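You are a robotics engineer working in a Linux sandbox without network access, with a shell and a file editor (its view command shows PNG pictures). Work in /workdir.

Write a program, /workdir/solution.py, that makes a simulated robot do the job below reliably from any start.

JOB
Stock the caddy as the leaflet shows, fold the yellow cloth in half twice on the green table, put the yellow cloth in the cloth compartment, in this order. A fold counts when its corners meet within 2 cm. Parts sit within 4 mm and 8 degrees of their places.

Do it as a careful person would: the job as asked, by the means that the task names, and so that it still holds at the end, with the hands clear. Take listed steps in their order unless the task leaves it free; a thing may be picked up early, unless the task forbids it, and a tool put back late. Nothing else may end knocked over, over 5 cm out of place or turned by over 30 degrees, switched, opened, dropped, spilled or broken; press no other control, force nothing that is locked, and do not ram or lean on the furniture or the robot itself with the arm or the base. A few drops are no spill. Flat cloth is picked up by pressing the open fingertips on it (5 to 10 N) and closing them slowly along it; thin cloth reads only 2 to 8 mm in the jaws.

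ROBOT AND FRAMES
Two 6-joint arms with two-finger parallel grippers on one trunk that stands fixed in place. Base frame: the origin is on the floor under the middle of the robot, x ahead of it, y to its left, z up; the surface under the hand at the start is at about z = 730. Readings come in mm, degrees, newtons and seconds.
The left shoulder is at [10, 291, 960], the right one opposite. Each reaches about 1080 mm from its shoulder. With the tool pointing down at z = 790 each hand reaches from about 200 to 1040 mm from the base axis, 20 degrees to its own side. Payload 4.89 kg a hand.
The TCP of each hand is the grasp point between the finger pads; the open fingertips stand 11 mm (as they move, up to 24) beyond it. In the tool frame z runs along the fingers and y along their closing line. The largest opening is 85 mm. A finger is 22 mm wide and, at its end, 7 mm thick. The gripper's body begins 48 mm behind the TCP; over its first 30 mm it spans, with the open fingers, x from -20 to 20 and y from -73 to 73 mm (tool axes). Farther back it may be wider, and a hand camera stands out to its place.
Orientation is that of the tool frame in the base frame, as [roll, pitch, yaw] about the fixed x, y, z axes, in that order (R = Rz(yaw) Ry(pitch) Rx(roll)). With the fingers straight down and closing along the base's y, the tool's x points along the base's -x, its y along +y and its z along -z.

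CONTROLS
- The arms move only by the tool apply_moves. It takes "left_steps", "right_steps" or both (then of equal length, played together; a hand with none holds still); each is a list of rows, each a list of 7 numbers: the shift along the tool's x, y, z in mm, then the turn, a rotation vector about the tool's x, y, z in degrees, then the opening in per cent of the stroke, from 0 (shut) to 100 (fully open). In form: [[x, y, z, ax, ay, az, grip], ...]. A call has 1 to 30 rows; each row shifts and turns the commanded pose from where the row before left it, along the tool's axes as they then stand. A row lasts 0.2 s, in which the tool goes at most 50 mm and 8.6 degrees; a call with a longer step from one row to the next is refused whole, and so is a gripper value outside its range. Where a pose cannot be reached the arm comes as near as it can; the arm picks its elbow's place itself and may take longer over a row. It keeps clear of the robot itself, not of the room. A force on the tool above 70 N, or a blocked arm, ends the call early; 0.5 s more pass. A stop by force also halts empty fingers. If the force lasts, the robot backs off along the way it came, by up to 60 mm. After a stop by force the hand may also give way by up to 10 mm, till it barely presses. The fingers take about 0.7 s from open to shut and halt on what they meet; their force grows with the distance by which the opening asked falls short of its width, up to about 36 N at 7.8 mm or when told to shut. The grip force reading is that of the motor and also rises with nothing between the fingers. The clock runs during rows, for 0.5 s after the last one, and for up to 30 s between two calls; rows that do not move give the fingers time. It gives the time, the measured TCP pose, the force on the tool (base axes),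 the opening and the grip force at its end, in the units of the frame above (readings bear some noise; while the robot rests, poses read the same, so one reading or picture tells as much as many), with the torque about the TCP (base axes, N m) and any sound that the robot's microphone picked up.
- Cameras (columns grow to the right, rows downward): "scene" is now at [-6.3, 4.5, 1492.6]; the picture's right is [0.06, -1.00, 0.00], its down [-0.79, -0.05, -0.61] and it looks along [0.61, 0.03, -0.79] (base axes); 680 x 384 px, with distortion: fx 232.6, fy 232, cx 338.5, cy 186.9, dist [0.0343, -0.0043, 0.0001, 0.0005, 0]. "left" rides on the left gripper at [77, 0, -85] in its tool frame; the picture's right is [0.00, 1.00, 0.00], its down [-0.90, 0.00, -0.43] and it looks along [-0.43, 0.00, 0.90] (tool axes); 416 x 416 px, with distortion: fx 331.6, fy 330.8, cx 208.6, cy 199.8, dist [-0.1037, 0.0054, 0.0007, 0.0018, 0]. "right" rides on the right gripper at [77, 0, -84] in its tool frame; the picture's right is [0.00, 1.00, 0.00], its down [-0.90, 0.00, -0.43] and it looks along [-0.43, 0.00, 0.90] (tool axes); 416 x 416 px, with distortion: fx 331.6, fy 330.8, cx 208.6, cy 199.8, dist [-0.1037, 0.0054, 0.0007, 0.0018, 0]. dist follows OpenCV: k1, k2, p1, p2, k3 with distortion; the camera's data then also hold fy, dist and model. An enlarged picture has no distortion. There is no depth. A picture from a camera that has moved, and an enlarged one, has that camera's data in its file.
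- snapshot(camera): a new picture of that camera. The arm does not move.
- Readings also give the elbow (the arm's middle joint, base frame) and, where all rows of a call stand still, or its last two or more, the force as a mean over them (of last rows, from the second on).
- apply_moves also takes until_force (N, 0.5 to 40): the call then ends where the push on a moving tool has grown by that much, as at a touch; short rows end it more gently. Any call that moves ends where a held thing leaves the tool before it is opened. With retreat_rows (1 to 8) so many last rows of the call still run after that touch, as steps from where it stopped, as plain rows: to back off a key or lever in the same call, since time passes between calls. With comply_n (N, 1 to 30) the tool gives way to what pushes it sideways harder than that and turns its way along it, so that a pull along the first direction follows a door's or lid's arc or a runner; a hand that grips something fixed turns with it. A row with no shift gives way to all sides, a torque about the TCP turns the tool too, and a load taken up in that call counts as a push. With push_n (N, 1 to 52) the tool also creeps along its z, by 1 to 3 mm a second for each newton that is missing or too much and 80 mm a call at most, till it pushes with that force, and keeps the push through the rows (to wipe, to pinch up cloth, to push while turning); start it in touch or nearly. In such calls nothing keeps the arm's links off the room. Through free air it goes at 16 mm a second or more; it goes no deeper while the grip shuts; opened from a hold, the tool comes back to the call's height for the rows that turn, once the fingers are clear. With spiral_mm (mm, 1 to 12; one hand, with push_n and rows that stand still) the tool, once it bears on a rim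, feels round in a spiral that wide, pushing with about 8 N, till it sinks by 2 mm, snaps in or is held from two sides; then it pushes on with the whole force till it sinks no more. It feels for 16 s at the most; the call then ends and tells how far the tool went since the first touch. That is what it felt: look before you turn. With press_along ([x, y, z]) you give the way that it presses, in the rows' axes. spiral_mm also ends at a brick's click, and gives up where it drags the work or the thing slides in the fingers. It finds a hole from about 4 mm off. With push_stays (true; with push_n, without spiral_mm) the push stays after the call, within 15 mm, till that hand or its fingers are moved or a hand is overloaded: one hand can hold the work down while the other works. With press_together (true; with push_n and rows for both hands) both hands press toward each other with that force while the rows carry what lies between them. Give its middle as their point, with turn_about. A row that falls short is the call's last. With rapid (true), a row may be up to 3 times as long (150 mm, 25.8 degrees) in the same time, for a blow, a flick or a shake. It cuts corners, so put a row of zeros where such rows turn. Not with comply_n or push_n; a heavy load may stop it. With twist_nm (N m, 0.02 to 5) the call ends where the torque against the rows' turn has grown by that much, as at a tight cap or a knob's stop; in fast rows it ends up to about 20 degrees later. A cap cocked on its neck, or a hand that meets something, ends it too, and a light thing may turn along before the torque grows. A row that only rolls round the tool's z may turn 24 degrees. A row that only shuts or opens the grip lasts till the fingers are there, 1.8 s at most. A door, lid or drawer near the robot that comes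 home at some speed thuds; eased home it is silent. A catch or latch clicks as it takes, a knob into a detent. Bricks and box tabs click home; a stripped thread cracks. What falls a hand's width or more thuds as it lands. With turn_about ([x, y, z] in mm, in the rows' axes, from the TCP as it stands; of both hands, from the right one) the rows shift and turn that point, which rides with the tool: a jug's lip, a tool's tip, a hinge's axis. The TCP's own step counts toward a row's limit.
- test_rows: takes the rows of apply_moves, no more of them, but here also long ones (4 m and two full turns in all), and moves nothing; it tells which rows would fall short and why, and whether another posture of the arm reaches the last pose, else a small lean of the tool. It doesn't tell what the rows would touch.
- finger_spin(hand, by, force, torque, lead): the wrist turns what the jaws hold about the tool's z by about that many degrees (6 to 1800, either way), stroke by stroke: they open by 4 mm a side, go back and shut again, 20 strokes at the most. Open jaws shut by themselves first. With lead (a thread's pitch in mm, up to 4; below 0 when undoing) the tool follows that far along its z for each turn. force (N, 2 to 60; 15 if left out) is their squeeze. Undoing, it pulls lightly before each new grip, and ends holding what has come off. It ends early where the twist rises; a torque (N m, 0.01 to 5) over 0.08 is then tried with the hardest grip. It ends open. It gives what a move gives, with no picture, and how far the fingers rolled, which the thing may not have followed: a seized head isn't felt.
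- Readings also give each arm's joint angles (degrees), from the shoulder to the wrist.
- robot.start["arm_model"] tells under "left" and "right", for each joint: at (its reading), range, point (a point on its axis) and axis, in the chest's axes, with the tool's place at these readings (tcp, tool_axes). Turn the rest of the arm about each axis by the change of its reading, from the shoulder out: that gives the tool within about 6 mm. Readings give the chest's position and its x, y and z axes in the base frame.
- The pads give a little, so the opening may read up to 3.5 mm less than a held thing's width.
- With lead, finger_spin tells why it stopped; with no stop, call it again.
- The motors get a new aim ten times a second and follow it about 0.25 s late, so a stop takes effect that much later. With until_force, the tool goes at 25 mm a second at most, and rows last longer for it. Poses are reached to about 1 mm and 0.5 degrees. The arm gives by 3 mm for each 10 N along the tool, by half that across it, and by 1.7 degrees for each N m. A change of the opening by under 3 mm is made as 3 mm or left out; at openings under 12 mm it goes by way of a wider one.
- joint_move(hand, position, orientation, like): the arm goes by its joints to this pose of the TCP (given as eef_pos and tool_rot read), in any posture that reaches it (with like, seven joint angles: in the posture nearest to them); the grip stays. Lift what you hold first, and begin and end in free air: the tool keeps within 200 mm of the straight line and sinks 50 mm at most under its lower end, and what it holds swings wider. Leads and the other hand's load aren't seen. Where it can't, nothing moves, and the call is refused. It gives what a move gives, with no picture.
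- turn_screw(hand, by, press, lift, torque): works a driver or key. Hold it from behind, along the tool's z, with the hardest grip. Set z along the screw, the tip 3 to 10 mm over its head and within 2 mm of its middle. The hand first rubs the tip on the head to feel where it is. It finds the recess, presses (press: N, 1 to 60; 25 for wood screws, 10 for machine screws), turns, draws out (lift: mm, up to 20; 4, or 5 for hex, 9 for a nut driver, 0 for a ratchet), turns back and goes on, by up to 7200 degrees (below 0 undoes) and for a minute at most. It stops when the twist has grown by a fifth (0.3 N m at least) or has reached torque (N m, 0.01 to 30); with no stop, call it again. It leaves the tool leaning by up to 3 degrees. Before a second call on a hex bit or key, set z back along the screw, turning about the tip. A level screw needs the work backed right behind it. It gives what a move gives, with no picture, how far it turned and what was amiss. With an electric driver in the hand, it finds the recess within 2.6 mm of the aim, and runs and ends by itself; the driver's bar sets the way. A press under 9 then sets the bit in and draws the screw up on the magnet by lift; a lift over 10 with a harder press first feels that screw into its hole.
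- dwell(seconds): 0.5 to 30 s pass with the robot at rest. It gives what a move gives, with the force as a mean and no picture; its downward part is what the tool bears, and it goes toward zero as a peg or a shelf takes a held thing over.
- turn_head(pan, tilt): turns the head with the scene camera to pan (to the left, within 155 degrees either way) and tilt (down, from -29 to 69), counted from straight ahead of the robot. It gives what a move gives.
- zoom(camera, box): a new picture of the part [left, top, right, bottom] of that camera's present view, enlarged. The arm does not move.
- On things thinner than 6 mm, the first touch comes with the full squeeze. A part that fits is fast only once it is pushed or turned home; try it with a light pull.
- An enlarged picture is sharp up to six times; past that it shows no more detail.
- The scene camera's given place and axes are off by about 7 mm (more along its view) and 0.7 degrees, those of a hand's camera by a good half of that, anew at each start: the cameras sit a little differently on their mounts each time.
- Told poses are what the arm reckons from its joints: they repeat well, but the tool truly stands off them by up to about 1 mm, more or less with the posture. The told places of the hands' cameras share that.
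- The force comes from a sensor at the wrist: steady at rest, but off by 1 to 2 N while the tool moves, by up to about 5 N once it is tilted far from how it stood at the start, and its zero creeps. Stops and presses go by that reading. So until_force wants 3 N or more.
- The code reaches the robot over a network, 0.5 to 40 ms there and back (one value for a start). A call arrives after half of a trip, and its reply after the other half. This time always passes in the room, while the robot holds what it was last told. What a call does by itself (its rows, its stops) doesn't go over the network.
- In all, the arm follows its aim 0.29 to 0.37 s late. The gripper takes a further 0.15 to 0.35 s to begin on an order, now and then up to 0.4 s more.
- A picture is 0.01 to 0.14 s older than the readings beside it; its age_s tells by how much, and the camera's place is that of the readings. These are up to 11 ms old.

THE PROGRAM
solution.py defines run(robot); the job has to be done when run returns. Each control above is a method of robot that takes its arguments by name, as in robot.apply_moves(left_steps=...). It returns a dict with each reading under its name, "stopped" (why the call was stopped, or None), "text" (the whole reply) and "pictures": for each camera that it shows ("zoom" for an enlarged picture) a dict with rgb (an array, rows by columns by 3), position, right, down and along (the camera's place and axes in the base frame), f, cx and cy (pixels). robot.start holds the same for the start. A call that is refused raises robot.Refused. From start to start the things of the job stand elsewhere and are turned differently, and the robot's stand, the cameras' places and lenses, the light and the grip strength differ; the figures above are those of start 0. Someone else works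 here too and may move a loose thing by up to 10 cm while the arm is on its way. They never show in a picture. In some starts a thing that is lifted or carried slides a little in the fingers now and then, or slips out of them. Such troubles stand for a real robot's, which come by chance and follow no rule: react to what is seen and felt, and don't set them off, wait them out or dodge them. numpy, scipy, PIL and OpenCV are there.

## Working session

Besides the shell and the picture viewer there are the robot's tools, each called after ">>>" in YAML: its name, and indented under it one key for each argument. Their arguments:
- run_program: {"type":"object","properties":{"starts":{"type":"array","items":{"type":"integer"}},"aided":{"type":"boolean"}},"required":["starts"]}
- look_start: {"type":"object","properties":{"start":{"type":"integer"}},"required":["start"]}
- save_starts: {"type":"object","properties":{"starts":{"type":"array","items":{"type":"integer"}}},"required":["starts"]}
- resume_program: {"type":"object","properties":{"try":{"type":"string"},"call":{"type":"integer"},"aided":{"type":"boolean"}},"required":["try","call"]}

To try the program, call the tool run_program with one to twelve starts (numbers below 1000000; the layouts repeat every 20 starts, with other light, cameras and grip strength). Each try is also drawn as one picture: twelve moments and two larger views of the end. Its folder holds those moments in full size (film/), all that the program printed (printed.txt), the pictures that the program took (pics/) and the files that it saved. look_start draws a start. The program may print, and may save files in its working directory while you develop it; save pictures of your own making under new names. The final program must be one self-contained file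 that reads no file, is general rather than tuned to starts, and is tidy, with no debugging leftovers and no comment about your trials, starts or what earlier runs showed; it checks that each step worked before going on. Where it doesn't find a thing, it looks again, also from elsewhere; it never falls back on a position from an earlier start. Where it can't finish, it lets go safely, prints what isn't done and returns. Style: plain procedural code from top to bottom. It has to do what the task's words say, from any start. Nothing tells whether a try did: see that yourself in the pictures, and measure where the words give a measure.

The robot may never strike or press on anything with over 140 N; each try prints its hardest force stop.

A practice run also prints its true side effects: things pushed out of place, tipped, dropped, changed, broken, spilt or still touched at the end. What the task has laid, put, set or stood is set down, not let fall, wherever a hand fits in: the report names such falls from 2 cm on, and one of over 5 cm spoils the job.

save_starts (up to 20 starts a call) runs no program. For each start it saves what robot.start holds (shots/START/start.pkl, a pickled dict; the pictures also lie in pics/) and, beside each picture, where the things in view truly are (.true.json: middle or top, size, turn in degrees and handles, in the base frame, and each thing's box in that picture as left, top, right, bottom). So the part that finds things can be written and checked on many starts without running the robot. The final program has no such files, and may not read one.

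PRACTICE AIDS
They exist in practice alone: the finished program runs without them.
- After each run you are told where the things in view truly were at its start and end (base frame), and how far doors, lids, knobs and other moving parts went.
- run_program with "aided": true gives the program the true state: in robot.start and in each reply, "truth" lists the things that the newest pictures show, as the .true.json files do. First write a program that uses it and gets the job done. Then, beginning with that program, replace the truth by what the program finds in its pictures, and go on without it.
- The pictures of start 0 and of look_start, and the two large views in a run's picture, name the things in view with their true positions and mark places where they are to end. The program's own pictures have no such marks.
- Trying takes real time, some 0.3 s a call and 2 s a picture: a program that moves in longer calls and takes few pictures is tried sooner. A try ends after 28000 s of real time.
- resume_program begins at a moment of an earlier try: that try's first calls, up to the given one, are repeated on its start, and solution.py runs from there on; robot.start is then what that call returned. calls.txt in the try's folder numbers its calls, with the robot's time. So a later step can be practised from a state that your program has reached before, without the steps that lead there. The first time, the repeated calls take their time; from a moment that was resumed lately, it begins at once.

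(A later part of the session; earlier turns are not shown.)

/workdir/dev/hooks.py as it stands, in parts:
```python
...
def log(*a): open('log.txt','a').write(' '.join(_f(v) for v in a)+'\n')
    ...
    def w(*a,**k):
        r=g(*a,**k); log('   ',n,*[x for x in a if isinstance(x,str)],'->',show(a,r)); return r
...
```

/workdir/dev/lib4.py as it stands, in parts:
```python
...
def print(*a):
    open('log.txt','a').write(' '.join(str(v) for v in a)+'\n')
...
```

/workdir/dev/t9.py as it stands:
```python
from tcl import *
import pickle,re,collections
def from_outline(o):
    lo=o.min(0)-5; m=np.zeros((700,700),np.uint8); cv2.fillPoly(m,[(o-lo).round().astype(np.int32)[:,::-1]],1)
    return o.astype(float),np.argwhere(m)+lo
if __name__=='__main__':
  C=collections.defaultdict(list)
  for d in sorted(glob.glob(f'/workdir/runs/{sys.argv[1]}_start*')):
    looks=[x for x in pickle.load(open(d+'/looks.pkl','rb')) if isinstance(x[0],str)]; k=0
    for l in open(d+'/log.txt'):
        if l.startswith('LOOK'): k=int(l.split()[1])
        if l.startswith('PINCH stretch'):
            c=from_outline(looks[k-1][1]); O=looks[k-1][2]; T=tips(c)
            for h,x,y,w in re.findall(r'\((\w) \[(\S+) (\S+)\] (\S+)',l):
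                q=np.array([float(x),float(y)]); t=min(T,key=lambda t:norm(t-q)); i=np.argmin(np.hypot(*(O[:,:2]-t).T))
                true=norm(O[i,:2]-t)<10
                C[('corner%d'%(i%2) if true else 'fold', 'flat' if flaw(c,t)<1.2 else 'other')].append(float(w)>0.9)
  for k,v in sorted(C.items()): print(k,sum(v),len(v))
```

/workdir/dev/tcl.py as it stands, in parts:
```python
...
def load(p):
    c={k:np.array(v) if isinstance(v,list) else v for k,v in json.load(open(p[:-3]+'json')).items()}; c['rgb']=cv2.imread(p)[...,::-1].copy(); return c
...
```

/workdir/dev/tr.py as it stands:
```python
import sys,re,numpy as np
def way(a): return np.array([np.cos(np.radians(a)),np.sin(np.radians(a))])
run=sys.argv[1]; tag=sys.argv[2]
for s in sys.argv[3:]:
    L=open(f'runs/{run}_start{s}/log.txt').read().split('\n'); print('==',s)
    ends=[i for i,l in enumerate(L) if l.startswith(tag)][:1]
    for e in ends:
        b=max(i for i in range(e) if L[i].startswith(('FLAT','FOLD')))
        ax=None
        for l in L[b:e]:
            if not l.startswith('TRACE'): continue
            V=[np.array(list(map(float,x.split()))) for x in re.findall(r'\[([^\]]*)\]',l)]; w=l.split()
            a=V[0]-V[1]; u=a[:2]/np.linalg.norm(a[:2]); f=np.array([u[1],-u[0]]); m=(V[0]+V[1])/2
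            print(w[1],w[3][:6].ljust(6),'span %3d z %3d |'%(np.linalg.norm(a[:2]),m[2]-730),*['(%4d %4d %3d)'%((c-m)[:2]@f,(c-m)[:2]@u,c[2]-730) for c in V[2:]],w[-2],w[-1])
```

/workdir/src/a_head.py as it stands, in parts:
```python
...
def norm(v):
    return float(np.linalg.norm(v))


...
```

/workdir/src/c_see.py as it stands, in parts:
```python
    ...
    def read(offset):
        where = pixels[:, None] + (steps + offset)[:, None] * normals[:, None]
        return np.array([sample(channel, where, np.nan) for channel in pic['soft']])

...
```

View /workdir/pics/m.png

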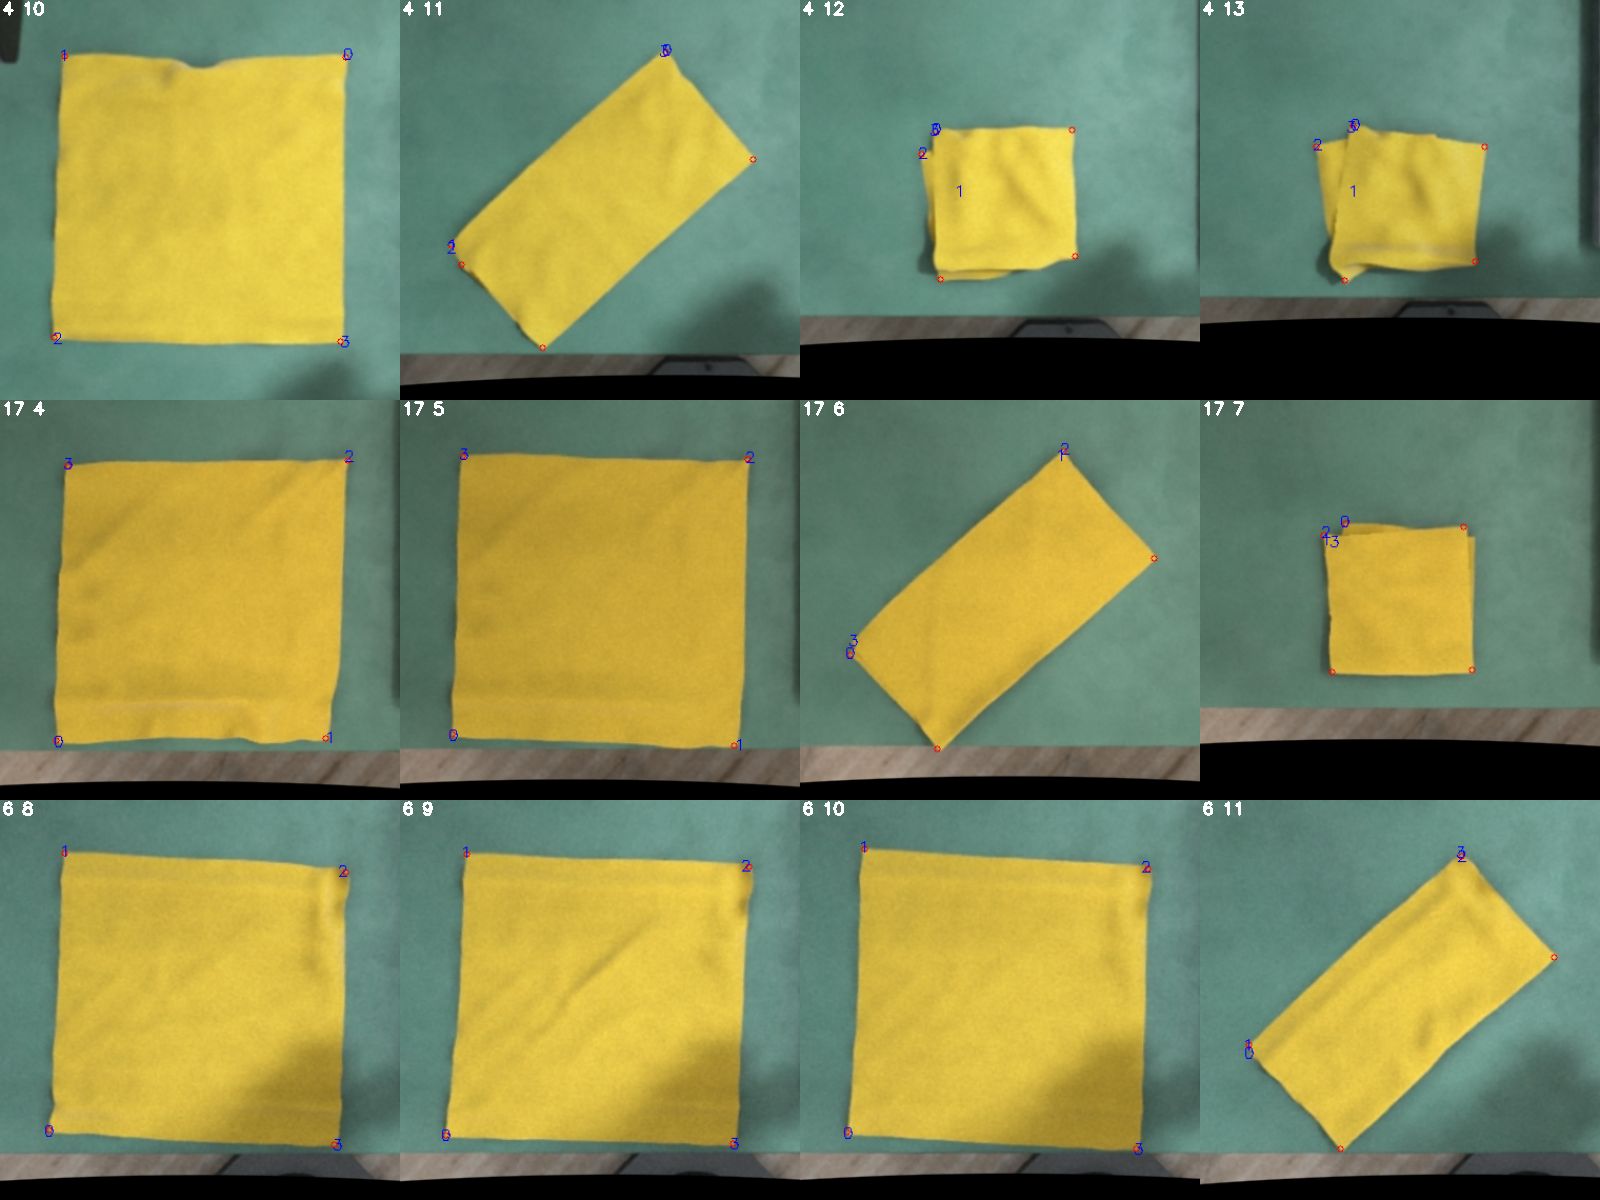

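```bash
cd /workdir; cat dev/r_fold.py; grep -n "^def " dev/f_cloth_025.py | tail -12; sed -n '/^def fold/,$p' dev/f_cloth_025.py | head -60; grep -ln "fold" dev/*.py; for r in 002 003 004 005 006 007 008 009 010 011 012 013 014 015 016 017 018 019 020 021 022 023 024 025 026 027; do f=$(ls -d runs/${r}_* | head -1); echo $r $(grep -o "^def [a-z_0-9]*fold[a-z_0-9]*" $f/solution.py | tr '\n' ' '); done
```

```text
def _rel(): 
    O=_corners(); return (O-O.mean(0)).round().astype(int).tolist()
def run(robot):
    _resume(robot)
    cloth=cloth_in(snapshot('left'),work_area(),330,1,2); log('FLAT',S['reply']['time'],_gaps())
    first_fold(cloth); strip=look_at_cloth(work_area(),4); log('FOLD1',S['reply']['time'],_gaps())
    second_fold(strip); quarter=look_at_cloth(work_area(),8); log('FOLD2',S['reply']['time'],_gaps(),_rel())
    put_away(quarter); look_at_cloth(in_caddy(COMPARTMENT)[:2],14); log('STOW',S['reply']['time'],_gaps(),_rel(),_tm.strftime('%X'))
202:def drag_out(cloth, used):
228:def lay_ends(direction):
235:def plan_edge(cloth, ends):
270:def best_edge(cloth, used):
293:def stretch_edge(grips, yaws, direction, neat):
321:def iron(cloth, corner):
340:def flaws(cloth):
347:def spread(cloth):
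367:def lay_doubled(yaws, span, start, ahead, length, travel, floor=0):
379:def first_fold(cloth):
397:def second_fold(strip):
410:def put_away(quarter):
dev/e4.py
dev/e6.py
dev/f_cloth_025.py
dev/f_cloth_028.py
dev/f_cloth_029.py
dev/f_cloth_030.py
dev/flat4.py
dev/m2.py
dev/m3.py
dev/m4.py
dev/m5.py
dev/m6.py
dev/m7.py
dev/r_flat.py
dev/r_fold.py
dev/t8.py
dev/t9.py
dev/tcl.py
dev/two.py
002
003
004
005
006 def fold1 def fold2
007
008 def fold1 def fold2
009 def fold1 def fold2
010 def fold1 def fold2
011
012 def fold1 def fold2 def fold2
013 def fold1 def fold2 def fold1 def fold2
014 def fold1 def fold2 def hang_fold
015 def fold1 def fold2 def hang_fold
016 def fold1 def fold2 def hang_fold def hang_fold
017 def fold1 def fold2 def hang_fold
018 def fold1 def fold2 def hang_fold def hang_fold
019 def fold1 def fold2 def hang_fold def hang_fold
020
021
022
023
024
025 def first_fold def second_fold
026 def first_fold def second_fold def fold def first_fold def second_fold
027 def first_fold def second_fold def fold def first_fold def second_fold
```

```bash
cd /workdir; python3 -c "
import json,glob
t=json.load(open(glob.glob('shots/0/**/*scene*.true.json',recursive=True)[0]))
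t=t if isinstance(t,list) else t.get('things',t)
for x in t:
    if 'cloth' in x['name']: print(x)
"; python3 -c "import mujoco" ; pip list 2>/dev/null | head -40
```

```text
{'name': 'yellow cloth', 'centre': [707.0, 153.0, 746.0], 'corners': [[789.0, 88.0, 748.0], [753.0, 238.0, 736.0], [601.0, 190.0, 735.0], [738.0, 56.0, 731.0]], 'top_z': 786.0, 'own_corners': [[601.0, 190.0, 735.0], [647.0, 145.0, 733.0], [738.0, 56.0, 731.0], [735.0, 212.0, 755.0]], 'lies_open': 0.32, 'box': [296, 148, 338, 182]}
{'name': 'cloth compartment', 'top': [669.0, -140.0, 736.0], 'size': [178.0, 170.0], 'yaw': -90.0}
```

```bash
cd /workdir; sed -n '/^def fold1/,/^def run/p' runs/009_start*/solution.py | head -75; ls -d runs/00[689]* runs/01[0-9]*; for d in runs/006* runs/008* runs/009* runs/010* runs/012* runs/013*; do echo $d $(grep -ih "fold" $d/printed.txt $d/log.txt 2>/dev/null | cut -c1-150 | head -4); done
```

```text
def fold1(k,V):
    plan=plan_edge(k,V[3],V[0],True)
    if plan is None: print('no plan'); return
    x0=S['front']+10; r=take_edge(plan,'fold',x0,265,44)
    if r is None: return
    D,yaws,y=r; D=taut(D); P=lambda x,z:span_path(D,(x,y),z,yaws)
    carry(P(x0+25,240),P(x0+90,195),P(x0+200,110),P(x0+260,90),step=28)
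    t=rel('half',330)
    carry(P(x0+200,85),P(x0+150,55),step=25,wait=1)
    for h in HANDS: t=truth(snap(h,'before1'),'yellow cloth') or t
    rel('before',330)
    O=np.array(t['own_corners']); O=O[np.argsort(O[:,2])[:2],:2]; b,a=O[np.argsort(O[:,1])]; head=heading(a-b); e=(a+b)/2+way(head-90)*19
    carry(span_path(D,e+[25,0],28,yaws,head),span_path(D,e,6,yaws,head),step=20,wait=1)
    for h in HANDS: snap(h,'held1')
    rel('held',330)
    letgo(HANDS)
    return True
def fold2(k):
    box=cv2.boxPoints(cv2.minAreaRect(k.astype(np.float32))).astype(float)
    i=np.argsort(box[:,1]); a=box[i[:2]].mean(0); b=box[i[2:]].mean(0); u=unit(a-b); v=np.array([-u[1],u[0]])
    R=down(heading(v)); g=grab({'left':(a-u*29,-u,R)},'fold2_')
    if not g: return
    snap('left','pinched2'); rel('pinched2',330)
    x,y=S['front']+170,S['wall']+70; P=lambda yy,z,xx=x,R=down():leaned('left',(xx,yy),z,R)
    move(left=[leaned('left',g['left'][0],100,R),P(y,250)],wait=2)
    rel('hang2',400)
    move(left=[P(y+25,220),P(y+90,180),P(y+200,100),P(y+260,85)],step=28)
    rel('half2',330)
    move(left=[P(y+200,80),P(y+150,55)],step=25,wait=1); t=truth(snap('left','before2'),'yellow cloth'); rel('before2',330)
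    O=np.array(t['own_corners']); O=O[np.argsort(O[:,1])[:2],:2].mean(0)
    move(left=[P(O[1]+33,28,O[0]+68),P(O[1]+8,8,O[0]+68)],step=20,wait=1)
    snap('left','held2'); rel('held2',330); letgo(['left'])
    return True
def stow(k):
    box=cv2.boxPoints(cv2.minAreaRect(k.astype(np.float32))).astype(float)
    i=np.argsort(box[:,1]); a=box[i[:2]].mean(0); b=box[i[2:]].mean(0); u=unit(a-b); v=np.array([-u[1],u[0]])
    R=down(heading(v)); g=grab({'left':(a-u*33-v*12,-u,R)},'stow_',w=50)
    if not g: return
    cx,cy=S['caddy']; x=cx+66-12; P=lambda yy,z:leaned('left',(x,yy),z,down())
    move(left=[leaned('left',g['left'][0],180,R),P(cy+75,180)],wait=2); rel('hang3',300)
    move(left=[P(cy+72,118),P(cy+50,95),P(cy-40,32),P(cy-60,20)],step=20); rel('held3',300)
    letgo(['left'],28)
def run(robot):
def fold1(k,V):
    plan=plan_edge(k,V[3],V[0],True)
    if plan is None: print('no plan'); return
    x0=S['front']+10; r=take_edge(plan,'fold',x0,265,44)
    if r is None: return
    D,yaws,y=r; D=taut(D); P=lambda x,z:span_path(D,(x,y),z,yaws)
    carry(P(x0+25,240),P(x0+90,195),P(x0+200,110),P(x0+260,90),step=28)
    t=rel('half',330)
    carry(P(x0+200,85),P(x0+150,55),step=25,wait=1)
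    for h in HANDS: t=truth(snap(h,'before1'),'yellow cloth') or t
    rel('before',330)
    O=np.array(t['own_corners']); O=O[np.argsort(O[:,2])[:2],:2]; b,a=O[np.argsort(O[:,1])]; head=heading(a-b); e=(a+b)/2+way(head-90)*19
    carry(span_path(D,e+[25,0],28,yaws,head),span_path(D,e,6,yaws,head),step=20,wait=1)
    for h in HANDS: snap(h,'held1')
    rel('held',330)
    letgo(HANDS)
    return True
def fold2(k):
    box=cv2.boxPoints(cv2.minAreaRect(k.astype(np.float32))).astype(float)
    i=np.argsort(box[:,1]); a=box[i[:2]].mean(0); b=box[i[2:]].mean(0); u=unit(a-b); v=np.array([-u[1],u[0]])
    R=down(heading(v)); g=grab({'left':(a-u*29,-u,R)},'fold2_')
    if not g: return
    snap('left','pinched2'); rel('pinched2',330)
    x,y=S['front']+170,S['wall']+70; P=lambda yy,z,xx=x,R=down():leaned('left',(xx,yy),z,R)
    move(left=[leaned('left',g['left'][0],100,R),P(y,250)],wait=2)
    rel('hang2',400)
    move(left=[P(y+25,220),P(y+90,180),P(y+200,100),P(y+260,85)],step=28)
    rel('half2',330)
    move(left=[P(y+200,80),P(y+150,55)],step=25,wait=1); t=truth(snap('left','before2'),'yellow cloth'); rel('before2',330)
    O=np.array(t['own_corners']); O=O[np.argsort(O[:,1])[:2],:2].mean(0)
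    move(left=[P(O[1]+33,28,O[0]+68),P(O[1]+8,8,O[0]+68)],step=20,wait=1)
    snap('left','held2'); rel('held2',330); letgo(['left'])
runs/006_start0
runs/006_start1
runs/006_start2
runs/006_start3
runs/006_start4
runs/006_start6
runs/006_start7
runs/006_start8
runs/008_start0
runs/008_start1
runs/008_start10
runs/008_start11
runs/008_start2
runs/008_start3
runs/008_start4
runs/008_start6
runs/008_start7
runs/008_start8
runs/009_start0
runs/009_start1
runs/009_start11
runs/009_start13
runs/009_start2
runs/009_start3
runs/009_start4
runs/009_start7
runs/010_start7
runs/011_start7
runs/012_start7
runs/013_start7
runs/014_start7
runs/015_start7
runs/016_start7
runs/017_start7
runs/018_start7
runs/019_start7
runs/006_start0
runs/006_start1
runs/006_start2
runs/006_start3
runs/006_start4
runs/006_start6
runs/006_start7
runs/006_start8
runs/008_start0
runs/008_start1
runs/008_start10 PINCH fold1P0 l b w0 44 F 4 6 w 2.0 gf 12 12 dt 7.8 PINCH fold1P0 r b w0 44 F 5 6 w 2.0 gf 37 36 dt 7.8 fold1P cloth [665.0, 114.0, 735.0] [[629.0, -17.0, 732.0], [643.0, 247.0, 736.0], [617.0, 253.0, 731.0], [582.0, -19.0, 731.0]] 0.5 {'top_z': 754.0} FOLD1 P [264, 270, 27, 47, 272, 274]
runs/008_start11
runs/008_start2
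runs/008_start3
runs/008_start4
runs/008_start6
runs/008_start7
runs/008_start8
runs/009_start0
runs/009_start1
runs/009_start11
runs/009_start13
runs/009_start2
runs/009_start3
runs/009_start4
runs/009_start7 PINCH fold0 l w0 44 F 9 1 w 2.3 gf 10 10 dt 1.9 PINCH fold0 r w0 44 F 6 11 w 2.3 gf 4 34 dt 1.9 fold1 cloth [604.0, 143.0, 735.0] [[543.0, 14.0, 731.0], [548.0, 6.0, 732.0], [542.0, 278.0, 731.0], [555.0, 267.0, 734.0]] 0.46 {'top_z': 756.0} FOLD1 [9, 264, 272, 253, 261, 17]
runs/010_start7
runs/012_start7 fold1 cloth [604.0, 143.0, 735.0] [[543.0, 14.0, 731.0], [548.0, 6.0, 732.0], [542.0, 278.0, 731.0], [555.0, 267.0, 734.0]] 0.46 {'top_z': 756.0} PINCH fold2 l w0 44 F 6 z 755.6 w 2.1 2.1 gf 32.6 dt 5.2 fold2 cloth [593.0, 149.0, 737.0] [[529.0, 86.0, 744.0], [563.0, 96.0, 736.0], [544.0, 60.0, 735.0], [554.0, 88.0, 732.0]] 0.26 {'top_z': 767.0} FOLD2 [36, 31, 40, 27, 12, 29]
runs/013_start7 PINCH fold1 l w0 40 F 1 z 755.5 w 2.3 2.3 gf 5.3 dt 11.4 PINCH fold1 r w0 40 F 4 z 755.1 w 2.8 2.8 gf 7.2 dt 11.4 fold1 cloth [583.0, 145.0, 734.0] [[527.0, 8.0, 732.0], [522.0, 4.0, 732.0], [509.0, 280.0, 731.0], [524.0, 272.0, 743.0]] 0.5 {'top_z': 751.0} FOLD1 [6, 272, 276, 264, 268, 20]
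```

```bash
cd /workdir; grep -h "^FOLD3" runs/031_start{0,1,3,4,6,11,13,16,17,19}/log.txt | cut -c1-60; python3 dev/tr.py 031 FOLD3 0 1 3 4 6 13 16 17 19; cat src/c_see.py src/z_run.py
```

```text
FOLD3 32 526.8 (46 48 29 21 10 37) ((-4 14 2) (13 -29 -1) (5
FOLD3 44 394.7 (18 8 38 31 23 30) ((13 4 0) (-5 6 2) (-8 13 
FOLD3 44 512.1 (77 52 62 19 64 63) ((32 -16 -1) (-43 3 1) (-
FOLD3 44 421.6 (63 56 36 4 41 61) ((21 -10 -2) (-42 -8 2) (2
FOLD3 32 372.3 (110 17 107 9 100 116) ((29 -42 -3) (-31 50 -
FOLD3 44 355.7 (25 36 19 43 45 24) ((16 -21 0) (-6 -12 -3) (
FOLD3 32 483.0 (29 9 49 22 28 49) ((5 -7 4) (-9 16 -8) (0 18
FOLD3 32 540.7 (21 51 44 20 46 24) ((-9 10 -6) (-18 -8 -1) (
FOLD3 44 265.1 (30 16 19 28 44 9) ((22 -11 -6) (-6 -2 2) (-1
FOLD3 32 378.7 (17 33 55 19 48 29) ((0 15 4) (4 -1 6) (14 -3
== 0
185 pinch  span  91 z  21 | ( 125   53   6) ( 124   40   1) ( 121   68   1) ( 116   36   0) 31.7 32.5
190 slide_ span  91 z  10 | ( 120   44   5) ( 118   30   1) ( 118   58   1) ( 110   28   0) 2.1 3.6
191 carry_ span  89 z 153 | (  13   40  30) (   0    4  15) (   0   49  16) ( -12   29  31) 2.1 3.6
192 carry_ span  88 z  11 | ( 123   44   8) ( 139    1   1) ( 131   48   4) ( 113   26   0) 2.1 3.6
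193 shift_ span  89 z 128 | ( 123   45   4) ( 140    2   1) ( 132   49   3) ( 113   27   0) 22.1 21.6
== 1
142 pinch  span  93 z  19 | ( 127   58   1) ( 117   51   3) ( 105   55   1) ( 121   26   0) 43.7 44.3
147 slide_ span  94 z  10 | ( 119   45   1) ( 106   41   3) (  97   45   1) ( 108   15   1) 2.7 4.4
148 carry_ span  91 z 141 | (   9   51  18) (   8   51  38) (   6   54  29) (  -5   21  24) 2.7 2.7
149 carry_ span  90 z  13 | ( 118   37   1) ( 101   39   3) (  98   45   1) ( 105    8   1) 2.7 2.7
150 shift_ span  91 z 128 | ( 119   37   1) ( 101   39   3) (  98   46   1) ( 106    9   1) 21.6 22.1
== 3
193 pinch  span  86 z  20 | ( 134   56   1) (  88   22   3) ( 117   68   4) ( 123   38   0) 44.4 43.6
198 slide_ span  88 z  10 | ( 119   54   1) (  68   21   3) ( 102   66   4) ( 107   36   0) 2.0 3.6
199 carry_ span  85 z 141 | (  -3   12   1) (   3   26  52) (  -1   55   5) (  -8   10  10) 2.0 3.6
200 carry_ span  85 z  12 | ( 154   14   1) (  79   33   3) ( 119   67   3) ( 136    7   1) 2.0 3.6
201 shift_ span  85 z 128 | ( 154   14   1) (  79   33   3) ( 119   67   3) ( 136    7   1) 22.0 21.6
== 4
159 pinch  span  89 z  19 | ( 129   46   1) (  67   34   5) ( 108   62   4) ( 128   48   1) 44.1 44.1
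164 slide_ span  91 z   9 | ( 105   46   2) (  57   33   6) (  89   68   4) ( 106   48   1) 3.5 3.5
165 carry_ span  91 z 141 | (  13   51  37) (   0   50  70) ( -20   78  48) (  -2   44  36) 3.5 3.1
166 carry_ span  87 z  12 | ( 110   46   1) (  46   48   5) (  90   81   5) ( 107   49   1) 3.5 3.1
167 shift_ span  88 z 128 | ( 109   46   1) (  46   48   5) (  90   82   5) ( 107   50   1) 21.7 22.4
== 6
141 pinch  span  87 z  21 | ( 141   59   5) ( 121   70   1) ( 119   66  18) ( 140   53   8) 32.0 31.5
146 slide_ span  89 z  10 | ( 135   52   4) ( 115   65   1) ( 113   59  19) ( 133   46   8) 2.0 6.8
147 carry_ span  87 z 152 | ( -39  -13   1) (  -4   65  25) (  19   57  34) ( -13  -28   1) 2.0 6.8
148 carry_ span  86 z  12 | ( 162  -23   1) ( 102   67   1) ( 108   59  17) ( 160  -33   1) 2.0 2.5
149 shift_ span  86 z 128 | ( 162  -23   1) ( 101   68   1) ( 109   61  14) ( 159  -32   1) 22.0 22.5
== 13
185 pinch  span  87 z  21 | ( 128   56  12) ( 110   79   1) ( 117   82   2) ( 123   33  14) 32.0 32.3
191 slide_ span  88 z   9 | ( 110   60  11) (  96   80   1) ( 101   83   2) ( 107   37  15) 2.6 8.9
192 carry_ span  86 z 153 | (  23   62  43) (   0   65  31) (  -7   88  42) (  21   37  39) 2.6 5.9
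193 carry_ span  85 z  12 | ( 107   62  13) (  94   84   1) ( 103   86   2) ( 109   41  18) 2.6 2.0
194 shift_ span  86 z 129 | ( 109   60  13) (  95   83   1) ( 104   85   2) ( 109   39  18) 22.1 22.1
== 16
199 pinch  span  88 z  22 | ( 116   65   3) ( 109   46   6) ( 155   57   1) ( 120   62  18) 31.6 32.1
204 slide_ span  90 z  10 | ( 115   55   3) ( 107   36   6) ( 152   42   1) ( 117   53  19) 1.9 2.7
205 carry_ span  86 z 153 | (   0   53  28) (   5   41  39) (  23   40   1) (  21   55  34) 1.9 2.4
206 carry_ span  88 z  12 | ( 114   57   2) ( 105   39   7) ( 156   39   3) ( 118   53  21) 1.9 2.4
207 shift_ span  88 z 128 | ( 115   57   2) ( 106   39   7) ( 157   39   3) ( 119   53  21) 21.9 21.6
== 17
100 pinch  span  87 z  20 | ( 126   60   1) ( 109   77   6) ( 116   78  12) ( 107   69   1) 44.5 44.1
105 slide_ span  88 z  10 | ( 117   60   1) (  97   78   5) (  96   81  10) (  98   70   1) 6.8 4.0
106 carry_ span  85 z 140 | (  -7   59   3) (  14   69  37) (  21   84  48) (   1   72  28) 6.5 4.0
107 carry_ span  85 z  12 | ( 126   63   1) (  98   71   8) (  90   84  15) ( 101   76   2) 6.8 4.0
108 shift_ span  84 z 128 | ( 127   62   1) (  99   71   9) (  92   84  15) ( 103   76   2) 21.7 22.0
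== 19
145 pinch  span  87 z  22 | ( 126   66  15) ( 126   62  14) ( 149   38   1) ( 115   63   1) 32.5 32.5
150 slide_ span  89 z  10 | ( 111   64  13) ( 110   59  12) ( 130   32   1) ( 101   57   1) 2.0 2.8
151 carry_ span  87 z 152 | (  13   52  31) (   7   32  18) ( -11   10   3) ( -13   56  30) 2.0 2.8
152 carry_ span  85 z  12 | ( 119   55  10) ( 126   38  13) ( 138    8   1) ( 108   54   1) 2.0 2.8
153 shift_ span  87 z 128 | ( 124   53  11) ( 128   37  13) ( 138    8   1) ( 108   54   1) 22.0 21.6

# ---------------------------------------------------------------- pictures

def project(pic, points):
    rays = np.asarray(points, float) - pic['position']
    depth = np.maximum(rays @ pic['along'], 1.0)
    x, y = rays @ pic['right'] / depth, rays @ pic['down'] / depth
    if pic.get('dist') is not None:
        k1, k2, p1, p2 = pic['dist'][:4]
        r2 = np.minimum(x * x + y * y, 3.0)
        radial = 1 + k1 * r2 + k2 * r2 * r2
        x, y = x * radial + 2 * p1 * x * y + p2 * (r2 + 2 * x * x), y * radial + p1 * (r2 + 2 * y * y) + 2 * p2 * x * y
    return np.stack([pic['f'] * x + pic['cx'], pic.get('fy', pic['f']) * y + pic['cy']], -1)


def sample(image, pixels, outside=0.0):
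    return map_coordinates(image, [pixels[..., 1], pixels[..., 0]], order=1, cval=outside)


def remounted(pic, error):
    """The picture with its camera shifted and turned by the error of its mount."""
    axes = np.array([pic['right'], pic['down'], pic['along']])
    right, downward, along = turn(error[3:]) @ axes
    return dict(pic, position=pic['position'] + error[:3] @ axes, right=right, down=downward, along=along)


def tones(pic):
    """Greenness, warmth and lightness of each pixel; the last two are counted from the table's."""
    if 'tones' not in pic:
        r, g, b = np.log(cv2.GaussianBlur(pic['rgb'].astype(np.float32), (0, 0), 0.8) + 8).transpose(2, 0, 1)
        green, warm, light = g - (r + b) / 2, r - b, (r + g + b) / 3
        table = (green > 0.13) & (green < 0.42) & (g > r + 0.08) & (g > b - 0.05)
        if table.mean() > 0.01:
            warm, light = warm - np.median(warm[table]), light - np.median(light[table])
        else:
            warm, light = warm + 0.25, light - np.median(light)
        pic['tones'] = green, warm, light
    return pic['tones']


def coloured(pic, colour):
    """How well each pixel shows a colour, from 0 to 1."""
    if colour not in pic:
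        fits = [np.clip(0.5 + np.minimum(tone - low, high - tone) / blur, 0, 1)
                for tone, (low, high), blur in zip(tones(pic), COLOURS[colour], (0.05, 0.1, 0.25))]
        pic[colour] = fits[0] * fits[1] * fits[2]
    return pic[colour]


def sweep(pic, image, points, shifts, outside=0.0):
    """The image's mean over the points, for each shift of them."""
    return sample(image, project(pic, shifts[:, None] + points), outside).mean(1)


def trace(pic, pixels, normals, span, ridge=0.0):
    """The clearest edge, or bright ridge of this half width, within a span along each normal, and its strength."""
    if 'soft' not in pic:
        pic['soft'] = np.sqrt(cv2.GaussianBlur(pic['rgb'].astype(np.float32), (0, 0), 0.7) + 8).transpose(2, 0, 1)
    steps = np.arange(-span, span + 0.1, 0.25)

    def read(offset):
        where = pixels[:, None] + (steps + offset)[:, None] * normals[:, None]
        return np.array([sample(channel, where, np.nan) for channel in pic['soft']])

    if ridge:
        middle, before, after = (np.log(read(offset).mean(0)) for offset in (0, -ridge, ridge))
        strength = 28 * np.minimum(middle - before, middle - after) + 6 * (2 * middle - before - after)
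    else:
        strength = np.linalg.norm(read(1.0) - read(-1.0), axis=0)
    strength = np.nan_to_num(strength)
    best = (strength * (1 - 0.3 * (steps / span) ** 2)).argmax(1)
    peak = strength[np.arange(len(best)), best] * ((best > 0) & (best < len(steps) - 1))
    return pixels + steps[best, None] * normals, peak


def begin(robot):
    S.clear()
    S.update({'robot': robot, 'reply': robot.start, 'parts': {}, 'stocked': [], 'dropped': set(), 'head shift': np.zeros(3),
              'mount': {hand: np.zeros(6) for hand in HANDS}, 'grip': {hand: 100.0 for hand in HANDS}})
    S['aim'] = {hand: measured(hand) for hand in HANDS}


def run(robot):
    begin(robot)
    survey()
    for name in PARTS:
        stock(name)
    park('right')
```

```bash
cd /workdir; cat > dev/t18.py <<'E'
import sys,re,numpy as np
run=sys.argv[1]
for s in sys.argv[2:]:
    L=open(f'runs/{run}_start{s}/log.txt').read().split('\n'); print('==',s)
    e=[i for i,l in enumerate(L) if l.startswith('FLAT')]; e=e[0] if e else len(L)
    idx=[i for i in range(e) if L[i].startswith('NOTE edge') and 'tip' not in L[i]]
    for b in idx[-2:]:
        print(L[b])
        for l in L[b+1:e]:
            if l.startswith('LOOK'): print(l[:150]); break
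            if l.startswith('#') and 'stretch_edge' in l: print('    ',l[:170])
            if not l.startswith('TRACE') or l.split()[3] in('pinch',): continue
            V=[np.array(list(map(float,x.split()))) for x in re.findall(r'\[([^\]]*)\]',l)]; w=l.split()
            a=V[0]-V[1]; u=a[:2]/np.linalg.norm(a[:2]); f=np.array([u[1],-u[0]]); m=(V[0]+V[1])/2; C=V[2:]
            print(w[1],w[3][:6].ljust(6),'span %3d z %3d |'%(np.linalg.norm(a[:2]),m[2]-730),*['(%4d %4d %3d)'%((c-m)[:2]@f,(c-m)[:2]@u,c[2]-730) for c in C],'diag %d %d'%(np.linalg.norm(C[0]-C[2]),np.linalg.norm(C[1]-C[3])))
E
python3 dev/t18.py 031 11 19 16 17 1
```

```text
== 11
NOTE edge 1 (ridge ridge)
82 slide_ span 211 z   7 | (-193 -166   1) (  -4 -128   2) (   7  127   2) (-211   98   1) diag 355 307
83 carry_ span 209 z 274 | (  -9 -165  71) (  -2 -131 267) (   0  127 266) (  -2   98  60) diag 352 309
     #84 186.2 appl stretch_edge:1448 (l [325.3 369.6 1028.2] F [0.30 -0.90 0.90] w 1.9 gf 6) (r [324.9 153.6 1028.1] F [0.00 0.30 -0.30] w 2.2 gf 4) STOP 3 (left hand): the f
84 stretc span 216 z 274 | (   8 -169  72) (   0 -136 268) (  -6  125 269) (   0   95  65) diag 355 308
85 carry_ span 211 z   5 | (-188 -171   1) (   2 -136   2) (   0  123   0) (-201   95   1) diag 349 309
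86 unpinc span 211 z   7 | (-187 -171   1) (  16 -135   3) (  -2  121   3) (-201   95   1) diag 346 317
90 slide_ span 211 z  83 | (-217 -175   1) (  36 -131   1) (  -6  118   3) (-235   90   1) diag 361 350
LOOK 6 spread t 201.5 open 0.89 sides [257.4 262.9 234.1 276.5] miss [4.0 2.9 -7.1 8.4] gaps (258 254 231 267 362 351)
NOTE edge -1 (ridge ridge)
95 slide_ span 231 z   8 | ( -10 -134   1) ( 217 -114   1) ( 207  144   1) ( -27  136   1) diag 354 350
96 carry_ span 229 z 274 | (  -5 -132 262) ( -20 -118  67) ( -15  144  61) (  -9  133 249) diag 342 311
     #97 218.4 appl stretch_edge:1448 (l [726.7 382.7 1027.9] F [-0.30 -2.1 0.80] w 1.5 gf 35) (r [722.7 141.4 1029.0] F [0.10 1.5 0.00] w 9.6 gf 34) STOP 4 (right hand): the 
97 stretc span 239 z 274 | (  -4 -134 263) (   0 -119  67) (   1  142  61) ( -10  135 248) diag 342 312
98 carry_ span 236 z   3 | ( -13 -132   0) ( 204 -120   1) ( 200  147   1) ( -15  126   0) diag 353 330
99 unpinc span 236 z   6 | ( -17 -132   1) ( 203 -119   1) ( 199  148   1) ( -24  127   1) diag 354 336
105 slide_ span 234 z  85 | ( -36 -129   1) ( 230 -128   1) ( 238  140   1) (  -8  128   1) diag 385 350
LOOK 7 spread t 235.3 open 0.96 sides [271.9 269.7 253.6 275.9] miss [6.1 4.5 1.9 6.7] gaps (267 269 247 259 385 351)
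== 19
== 16
NOTE edge -1 (ridge ridge)
133 slide_ span 214 z   7 | ( 213  141   1) ( -17  124  13) (  -7 -135  14) ( 216 -128   2) diag 355 344
134 carry_ span 211 z 275 | ( -10  129  60) ( -12  118 260) (  -9 -134 272) (  14 -128  69) diag 338 313
     #135 345.1 appl stretch_edge:1448 (l [825.9 373.0 1029.2] F [-0.90 -0.90 0.40] w 1.6 gf 42) (r [817.9 148.4 1027.6] F [-0.30 1.8 -0.50] w 1.9 gf 13) STOP 4 (left hand): t
135 stretc span 218 z 275 | (   4  135  59) ( -12  118 262) (  -6 -138 272) (  18 -127  63) diag 347 317
136 carry_ span 213 z   3 | ( 202  139   1) ( -13  116  10) (  -7 -135  10) ( 204 -129   2) diag 346 328
137 unpinc span 213 z   7 | ( 203  139   1) ( -19  112  10) ( -24 -131  11) ( 204 -129   2) diag 353 330
139 slide_ span 213 z  83 | ( 229  141   1) ( -33  114  10) ( -27 -132  11) ( 233 -129   3) diag 375 361
LOOK 11 spread t 358.7 open 0.91 sides [254.2 272.0 241.9 268.6] miss [-4.5 5.2 3.3 -4.8] gaps (265 247 261 271 376 362)
NOTE edge 1 (ridge ridge)
145 slide_ span 215 z   7 | (  16  131   2) (-207  120  15) (-215 -137   8) (  17 -129   2) diag 355 336
146 carry_ span 212 z 275 | (  16  129 268) (   0  118  71) (   4 -138  61) (  14 -127 264) diag 338 313
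     #147 380.0 appl stretch_edge:1448 (l [425.9 371.0 1028.7] F [-0.30 -2.7 0.00] w 2.4 gf 13) (r [425.9 152.6 1029.9] F [-0.30 2.5 -0.20] w 1.9 gf 14) STOP 3 (right hand): t
147 stretc span 218 z 275 | (  16  132 268) (   0  121  71) (  -2 -135  61) (  14 -130 266) diag 339 318
148 carry_ span 213 z   5 | (  15  132   1) (-193  118  17) (-202 -142   9) (  16 -128   1) diag 350 324
149 unpinc span 213 z   7 | (  31  129   2) (-193  118  17) (-202 -142   9) (  25 -127   1) diag 358 330
152 slide_ span 213 z  83 | (  19  129   1) (-222  121  17) (-234 -141   8) (  19 -127   1) diag 371 347
LOOK 12 spread t 398.0 open 0.90 sides [253.0 262.4 247.8 276.7] miss [4.5 5.7 -0.64 8.4] gaps (243 263 255 257 372 348)
== 17
== 1
NOTE edge 1 (ridge ridge)
96 slide_ span 239 z   8 | (-212 -145   3) (  25 -136   1) (  11  137   1) (-220  123   1) diag 361 357
97 carry_ span 235 z 275 | (   0 -145  60) (   0 -133 250) (   4  136 261) (   3  121  56) diag 346 320
     #98 227.9 appl stretch_edge:1448 (l [426.1 335.9 1028.8] F [-0.10 -1.00 -0.60] w 10.5 gf 25) (r [426.5 87.8 1029.3] F [0.20 0.80 -0.20] w 2.3 gf 3) STOP 4 (left hand): th
98 stretc span 248 z 275 | (  -8 -140  61) (   0 -133 250) (   0  141 264) (   0  124  58) diag 347 321
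99 carry_ span 244 z   5 | (-198 -144   3) (   0 -124   1) (  13  137   1) (-207  124   1) diag 353 323
100 unpinc span 245 z   8 | (-198 -144   3) (   7 -120   1) (  17  138   1) (-207  124   1) diag 356 325
102 slide_ span 242 z  84 | (-215 -152   3) (  26 -119   1) (  23  138   1) (-232  116   1) diag 376 350
LOOK 8 spread t 241.8 open 0.96 sides [270.9 274.0 253.5 273.3] miss [1.9 13.7 -0.10 7.2] gaps (244 258 257 270 377 350)
NOTE edge -1 (ridge ridge)
107 slide_ span 231 z   8 | (  -5 -136   4) ( 201 -119   0) ( 219  142   1) ( -25  112   1) diag 358 324
108 carry_ span 227 z 275 | (  -2 -133 265) (  -9 -127  67) (  -8  139  55) ( -20  110 260) diag 344 306
     #109 261.2 appl stretch_edge:1448 (l [825.4 331.1 1028.9] F [0.40 -2.1 0.00] w 2.1 gf 27) (r [819.2 88.7 1028.7] F [1.10 2.9 -0.30] w 3.1 gf 6) STOP 4 (left hand): the fo
109 stretc span 238 z 275 | (  -2 -133 267) (  -1 -125  67) (   0  138  54) ( -20  116 259) diag 345 309
110 carry_ span 234 z   4 | (  -6 -134   0) ( 202 -126   1) ( 204  143   1) ( -27  114   1) diag 348 333
111 unpinc span 234 z   7 | ( -12 -133   3) ( 201 -127   1) ( 204  142   1) ( -37  123   1) diag 351 346
113 slide_ span 232 z  85 | ( -31 -133   2) ( 229 -121   1) ( 223  150   1) ( -46  127   1) diag 381 372
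LOOK 9 spread t 274.6 open 0.96 sides [261.8 277.6 260.8 268.0] miss [-0.91 7.8 4.2 -2.0] gaps (261 272 271 261 381 372)
```

```bash
cd /workdir; cat dev/mkres.py; grep -H "^FOLD1" runs/0{25,28,29,30,31}_*/log.txt | cut -c1-90; cat dev/t8.py; cat dev/mock.py
```

```text
import re,sys,glob,numpy as np
out={}
for d in sys.argv[1:]:
    L=open(d+'/log.txt').read()
    num=lambda s:[float(x) for x in re.findall(r'-?\d+\.?\d*',s)]
    m=[num(x) for x in re.findall(r'fit_mount -> (.*)',L)][-2:]; tb=num(re.search(r'table_bounds -> (.*)',L)[1]); lf=num(re.search(r'find_leaflet -> (.*)',L)[1])
    st=dict(left=m[0][:6],right=m[1][:6],caddy=m[1][6:9],table=tb,leaflet=lf[1:],name=d)
    for t in re.findall(r'^LOOK \d+ \S+ t (\S+)',L,re.M): out[float(t)]=out.get(float(t),[])+[st]
open('dev/res.py','w').write('_RES='+repr(out)+'''
def _resume(robot):
    begin(robot); t=robot.start['time']; r=call('snapshot',camera='left'); cands=[s for k,v in _RES.items() if abs(k-t)<0.35 for s in v]
    tc=_T.get('grey caddy'); st=min(cands,key=lambda s:norm(np.subtract(s['caddy'][:2],tc['centre'][:2])) if tc else 0)
    S.update(caddy=np.array(st['caddy']),table=tuple(st['table']),leaflet=(np.array(st['leaflet'][:3]),st['leaflet'][3]),mount={h:np.array(st[h]) for h in HANDS}); _stocked(); log('NOTE',st['name'],_tm.strftime('%X'))
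''')
runs/025_start0/log.txt:FOLD1 347.2 (12 268 12 276 277 266)
runs/025_start11/log.txt:FOLD1 207.7 (272 2 272 2 274 270)
runs/025_start18/log.txt:FOLD1 274.0 (274 4 278 4 278 274)
runs/025_start2/log.txt:FOLD1 532.3 (2 272 2 275 274 273)
runs/025_start5/log.txt:FOLD1 210.9 (274 8 272 10 281 265)
runs/025_start9/log.txt:FOLD1 284.8 (275 7 276 10 281 270)
runs/028_start12/log.txt:FOLD1 365.2 (275 2 255 34 274 255)
runs/028_start2/log.txt:FOLD1 400.6 (22 271 6 277 283 264)
runs/028_start3/log.txt:FOLD1 272.8 (268 19 274 10 284 259)
runs/028_start7/log.txt:FOLD1 330.6 (7 273 17 274 278 269)
runs/029_start0/log.txt:FOLD1 369.8 (2 274 4 271 273 272)
runs/029_start1/log.txt:FOLD1 383.2 (20 258 12 271 278 251)
runs/029_start11/log.txt:FOLD1 391.6 (260 48 265 44 303 220)
runs/029_start13/log.txt:FOLD1 330.2 (273 6 275 6 278 270)
runs/029_start16/log.txt:FOLD1 391.1 (267 20 275 4 271 270)
runs/029_start2/log.txt:FOLD1 378.7 (3 276 18 272 278 270)
runs/029_start3/log.txt:FOLD1 372.9 (271 21 276 28 289 258)
runs/029_start4/log.txt:FOLD1 413.4 (261 43 272 13 270 263)
runs/029_start8/log.txt:FOLD1 478.3 (275 19 277 10 286 266)
runs/030_start0/log.txt:FOLD1 384.6 (47 257 32 262 292 229)
runs/030_start11/log.txt:FOLD1 215.7 (29 275 6 269 267 276)
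runs/030_start13/log.txt:FOLD1 222.5 (16 273 29 271 261 283)
runs/030_start13/log.txt:FOLD1 447.7 (252 71 260 56 288 237)
runs/030_start16/log.txt:FOLD1 254.4 (24 263 13 272 284 251)
runs/030_start19/log.txt:FOLD1 232.0 (272 7 265 13 277 259)
runs/030_start6/log.txt:FOLD1 212.3 (259 33 268 15 282 246)
runs/030_start7/log.txt:FOLD1 157.1 (15 271 12 275 286 260)
runs/031_start0/log.txt:FOLD1 453.9 (11 260 30 270 270 260)
runs/031_start1/log.txt:FOLD1 321.7 (9 272 11 275 281 267)
runs/031_start11/log.txt:FOLD1 289.5 (32 269 29 265 291 244)
runs/031_start13/log.txt:FOLD1 412.4 (277 14 265 22 271 269)
runs/031_start16/log.txt:FOLD1 468.1 (26 261 18 269 283 247)
runs/031_start17/log.txt:FOLD1 195.7 (275 9 271 12 282 264)
runs/031_start19/log.txt:FOLD1 311.3 (20 270 25 267 287 250)
runs/031_start3/log.txt:FOLD1 441.7 (30 253 8 275 282 246)
runs/031_start4/log.txt:FOLD1 344.6 (275 3 275 3 278 273)
runs/031_start6/log.txt:FOLD1 306.3 (8 271 13 277 276 273)
from tcl import *
from t9 import from_outline
import pickle
def apart(P): a,b=(arm_line(h,*P[h]) for h in HANDS); return np.linalg.norm(a[:,None]-b,axis=2).min()
def rect(c,a,w,h):
    u=np.stack(np.meshgrid(np.arange(-w/2,w/2),np.arange(-h/2,h/2)),-1).reshape(-1,2); R=spin(a)[:2,:2]
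    b=u[(abs(u[:,0])>w/2-1.5)|(abs(u[:,1])>h/2-1.5)]; return b@R.T+c,u@R.T+c
def watch(s):
    m=world(s); am=m.apply_moves; rec=[]
    def f(**kw):
        n=max(len(v) for k,v in kw.items() if 'steps' in k); rp=kw.get('rapid'); worst=[999,0,0,999]
        for i in range(n):
            r=am(rapid=rp,**{k:v[i:i+1] for k,v in kw.items() if 'steps' in k})
            sr=[stretch_and_roll(h,*m.P[h]) for h in HANDS]
            worst=[min(worst[0],apart(m.P)),max(worst[1],max(a for a,b in sr)),max(worst[2],max(abs(b) for a,b in sr)),min(worst[3],min(clearance(m.P[h][0]+hand_points(int(r[h+'_width']))@m.P[h][1].T) for h in HANDS))]
        rec.append(tuple(int(x) for x in worst)); return r
    G['snapshot']=lambda h:None
    def do(fn,*a):
        m.apply_moves=am; look_down(work_area(),490); m.apply_moves=f; rec.clear(); G[fn](*a); return list(rec)
    return do
if __name__=='__main__':
  for s in (11,13,9):
    do=watch(s); W=work_area(); print(s,S['caddy']); E1=W+[-72,0]; E2=W+[-115,-22]
    C=in_caddy(COMPARTMENT)[:2]; Q=rect(W+[-50,-22],0,132,134)
    S['pace']=18; S['plow']=44; m2=E1+45*way(42); G['_paths']=lambda h,w:[laying_down(h,w)]; h=121
    F=corners_of(rect(W+[47,10],0,274,274)); F[:,0]+=[0,0,6,6][::1][0]; F2=F+[[0,0],[0,12],[0,12],[0,0]]; F3=F-[[0,0],[0,12],[0,12],[0,0]]
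    rimp=[(160,h+30,0),(160,h+8,0),(110,h+4,0),(66,h-28,0),(30,52,-12),(0,14,-20)]
    for fn,a in [('square_up',(F2,)),('square_up',(F3,)),('fold',(F,44,E1,132,22)),('fold',(corners_of(rect(m2,-48,274,134),-48),68,W+[-110,-22],90,60)),('shift_folded',(Q,in_caddy([19,-9,0])[:2],90,rimp)),('shift_folded',(Q,W+[-120,-31],90,[(b,z,-l*.5) for b,z,l in laying_down(h,60)]))]:
        r=do(fn,*a); print('  ',fn,*[r[0]]+r[-4:])
import pickle,json,cv2,numpy as np,sys,os,glob
from scipy.spatial.transform import Rotation as Rot
class Mock:
    class Refused(Exception): pass
    def __init__(s,start,pics):
        s.start=pickle.load(open(f'/workdir/shots/{start}/start.pkl','rb')); s.T=list(pickle.load(open('/workdir/dev/layouts.pkl','rb'))[start].values()); s.start['truth']=s.T
        s.r={k:v for k,v in s.start.items() if k!='pictures'}; s.pics=pics; s.n=0
        s.P={h:(np.array(s.r[h+'_eef_pos']),Rot.from_euler('xyz',s.r[h+'_tool_rot'],degrees=True).as_matrix()) for h in('left','right')}
    def apply_moves(s,**kw):
        s.r=dict(s.r,stopped=None,text='')
        for h in s.P:
            p,R=s.P[h]; rows=kw.get(h+'_steps',[]); assert len(rows)<=30
            for w in rows:
                assert np.linalg.norm(w[:3])<=(150 if kw.get("rapid") else 50) and np.linalg.norm(w[3:6])<=8.6 and 0<=w[6]<=100,w
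                p=p+R@w[:3]; R=R@Rot.from_rotvec(np.radians(w[3:6])).as_matrix(); s.r[h+'_width']=max(2,w[6]*.85)
            s.P[h]=p,R; s.r[h+'_eef_pos']=list(p); s.r[h+'_tool_rot']=list(Rot.from_matrix(R).as_euler('xyz',degrees=True)); s.r[h+'_grasp_force']=36
            s.r[h+'_ft_force']=[0,0,max(0,755-p[2])*3]
        s.r['time']+=.5+.2*max(len(kw.get(h+'_steps',[])) for h in s.P); return s.r
    def snapshot(s,camera):
        p=s.pics[min(s.n,len(s.pics)-1)]; s.n+=camera=='left'; c={k:np.array(v) if isinstance(v,list) else v for k,v in json.load(open(p[:-3]+'json')).items()}; c['rgb']=cv2.imread(p)[...,::-1].copy()
        return dict(s.r,pictures={camera:c})
    def zoom(s,camera,box): return dict(s.r,pictures={})
if __name__=='__main__':
    os.makedirs('/tmp/mock',exist_ok=True); os.chdir('/tmp/mock'); open('log.txt','w'); G={}; exec(open('/workdir/solution.py').read(),G)
    G['run'](Mock(10,sorted(glob.glob('/workdir/runs/008_start10/pics/*left.png'))[1:])); print(open('log.txt').read())
```

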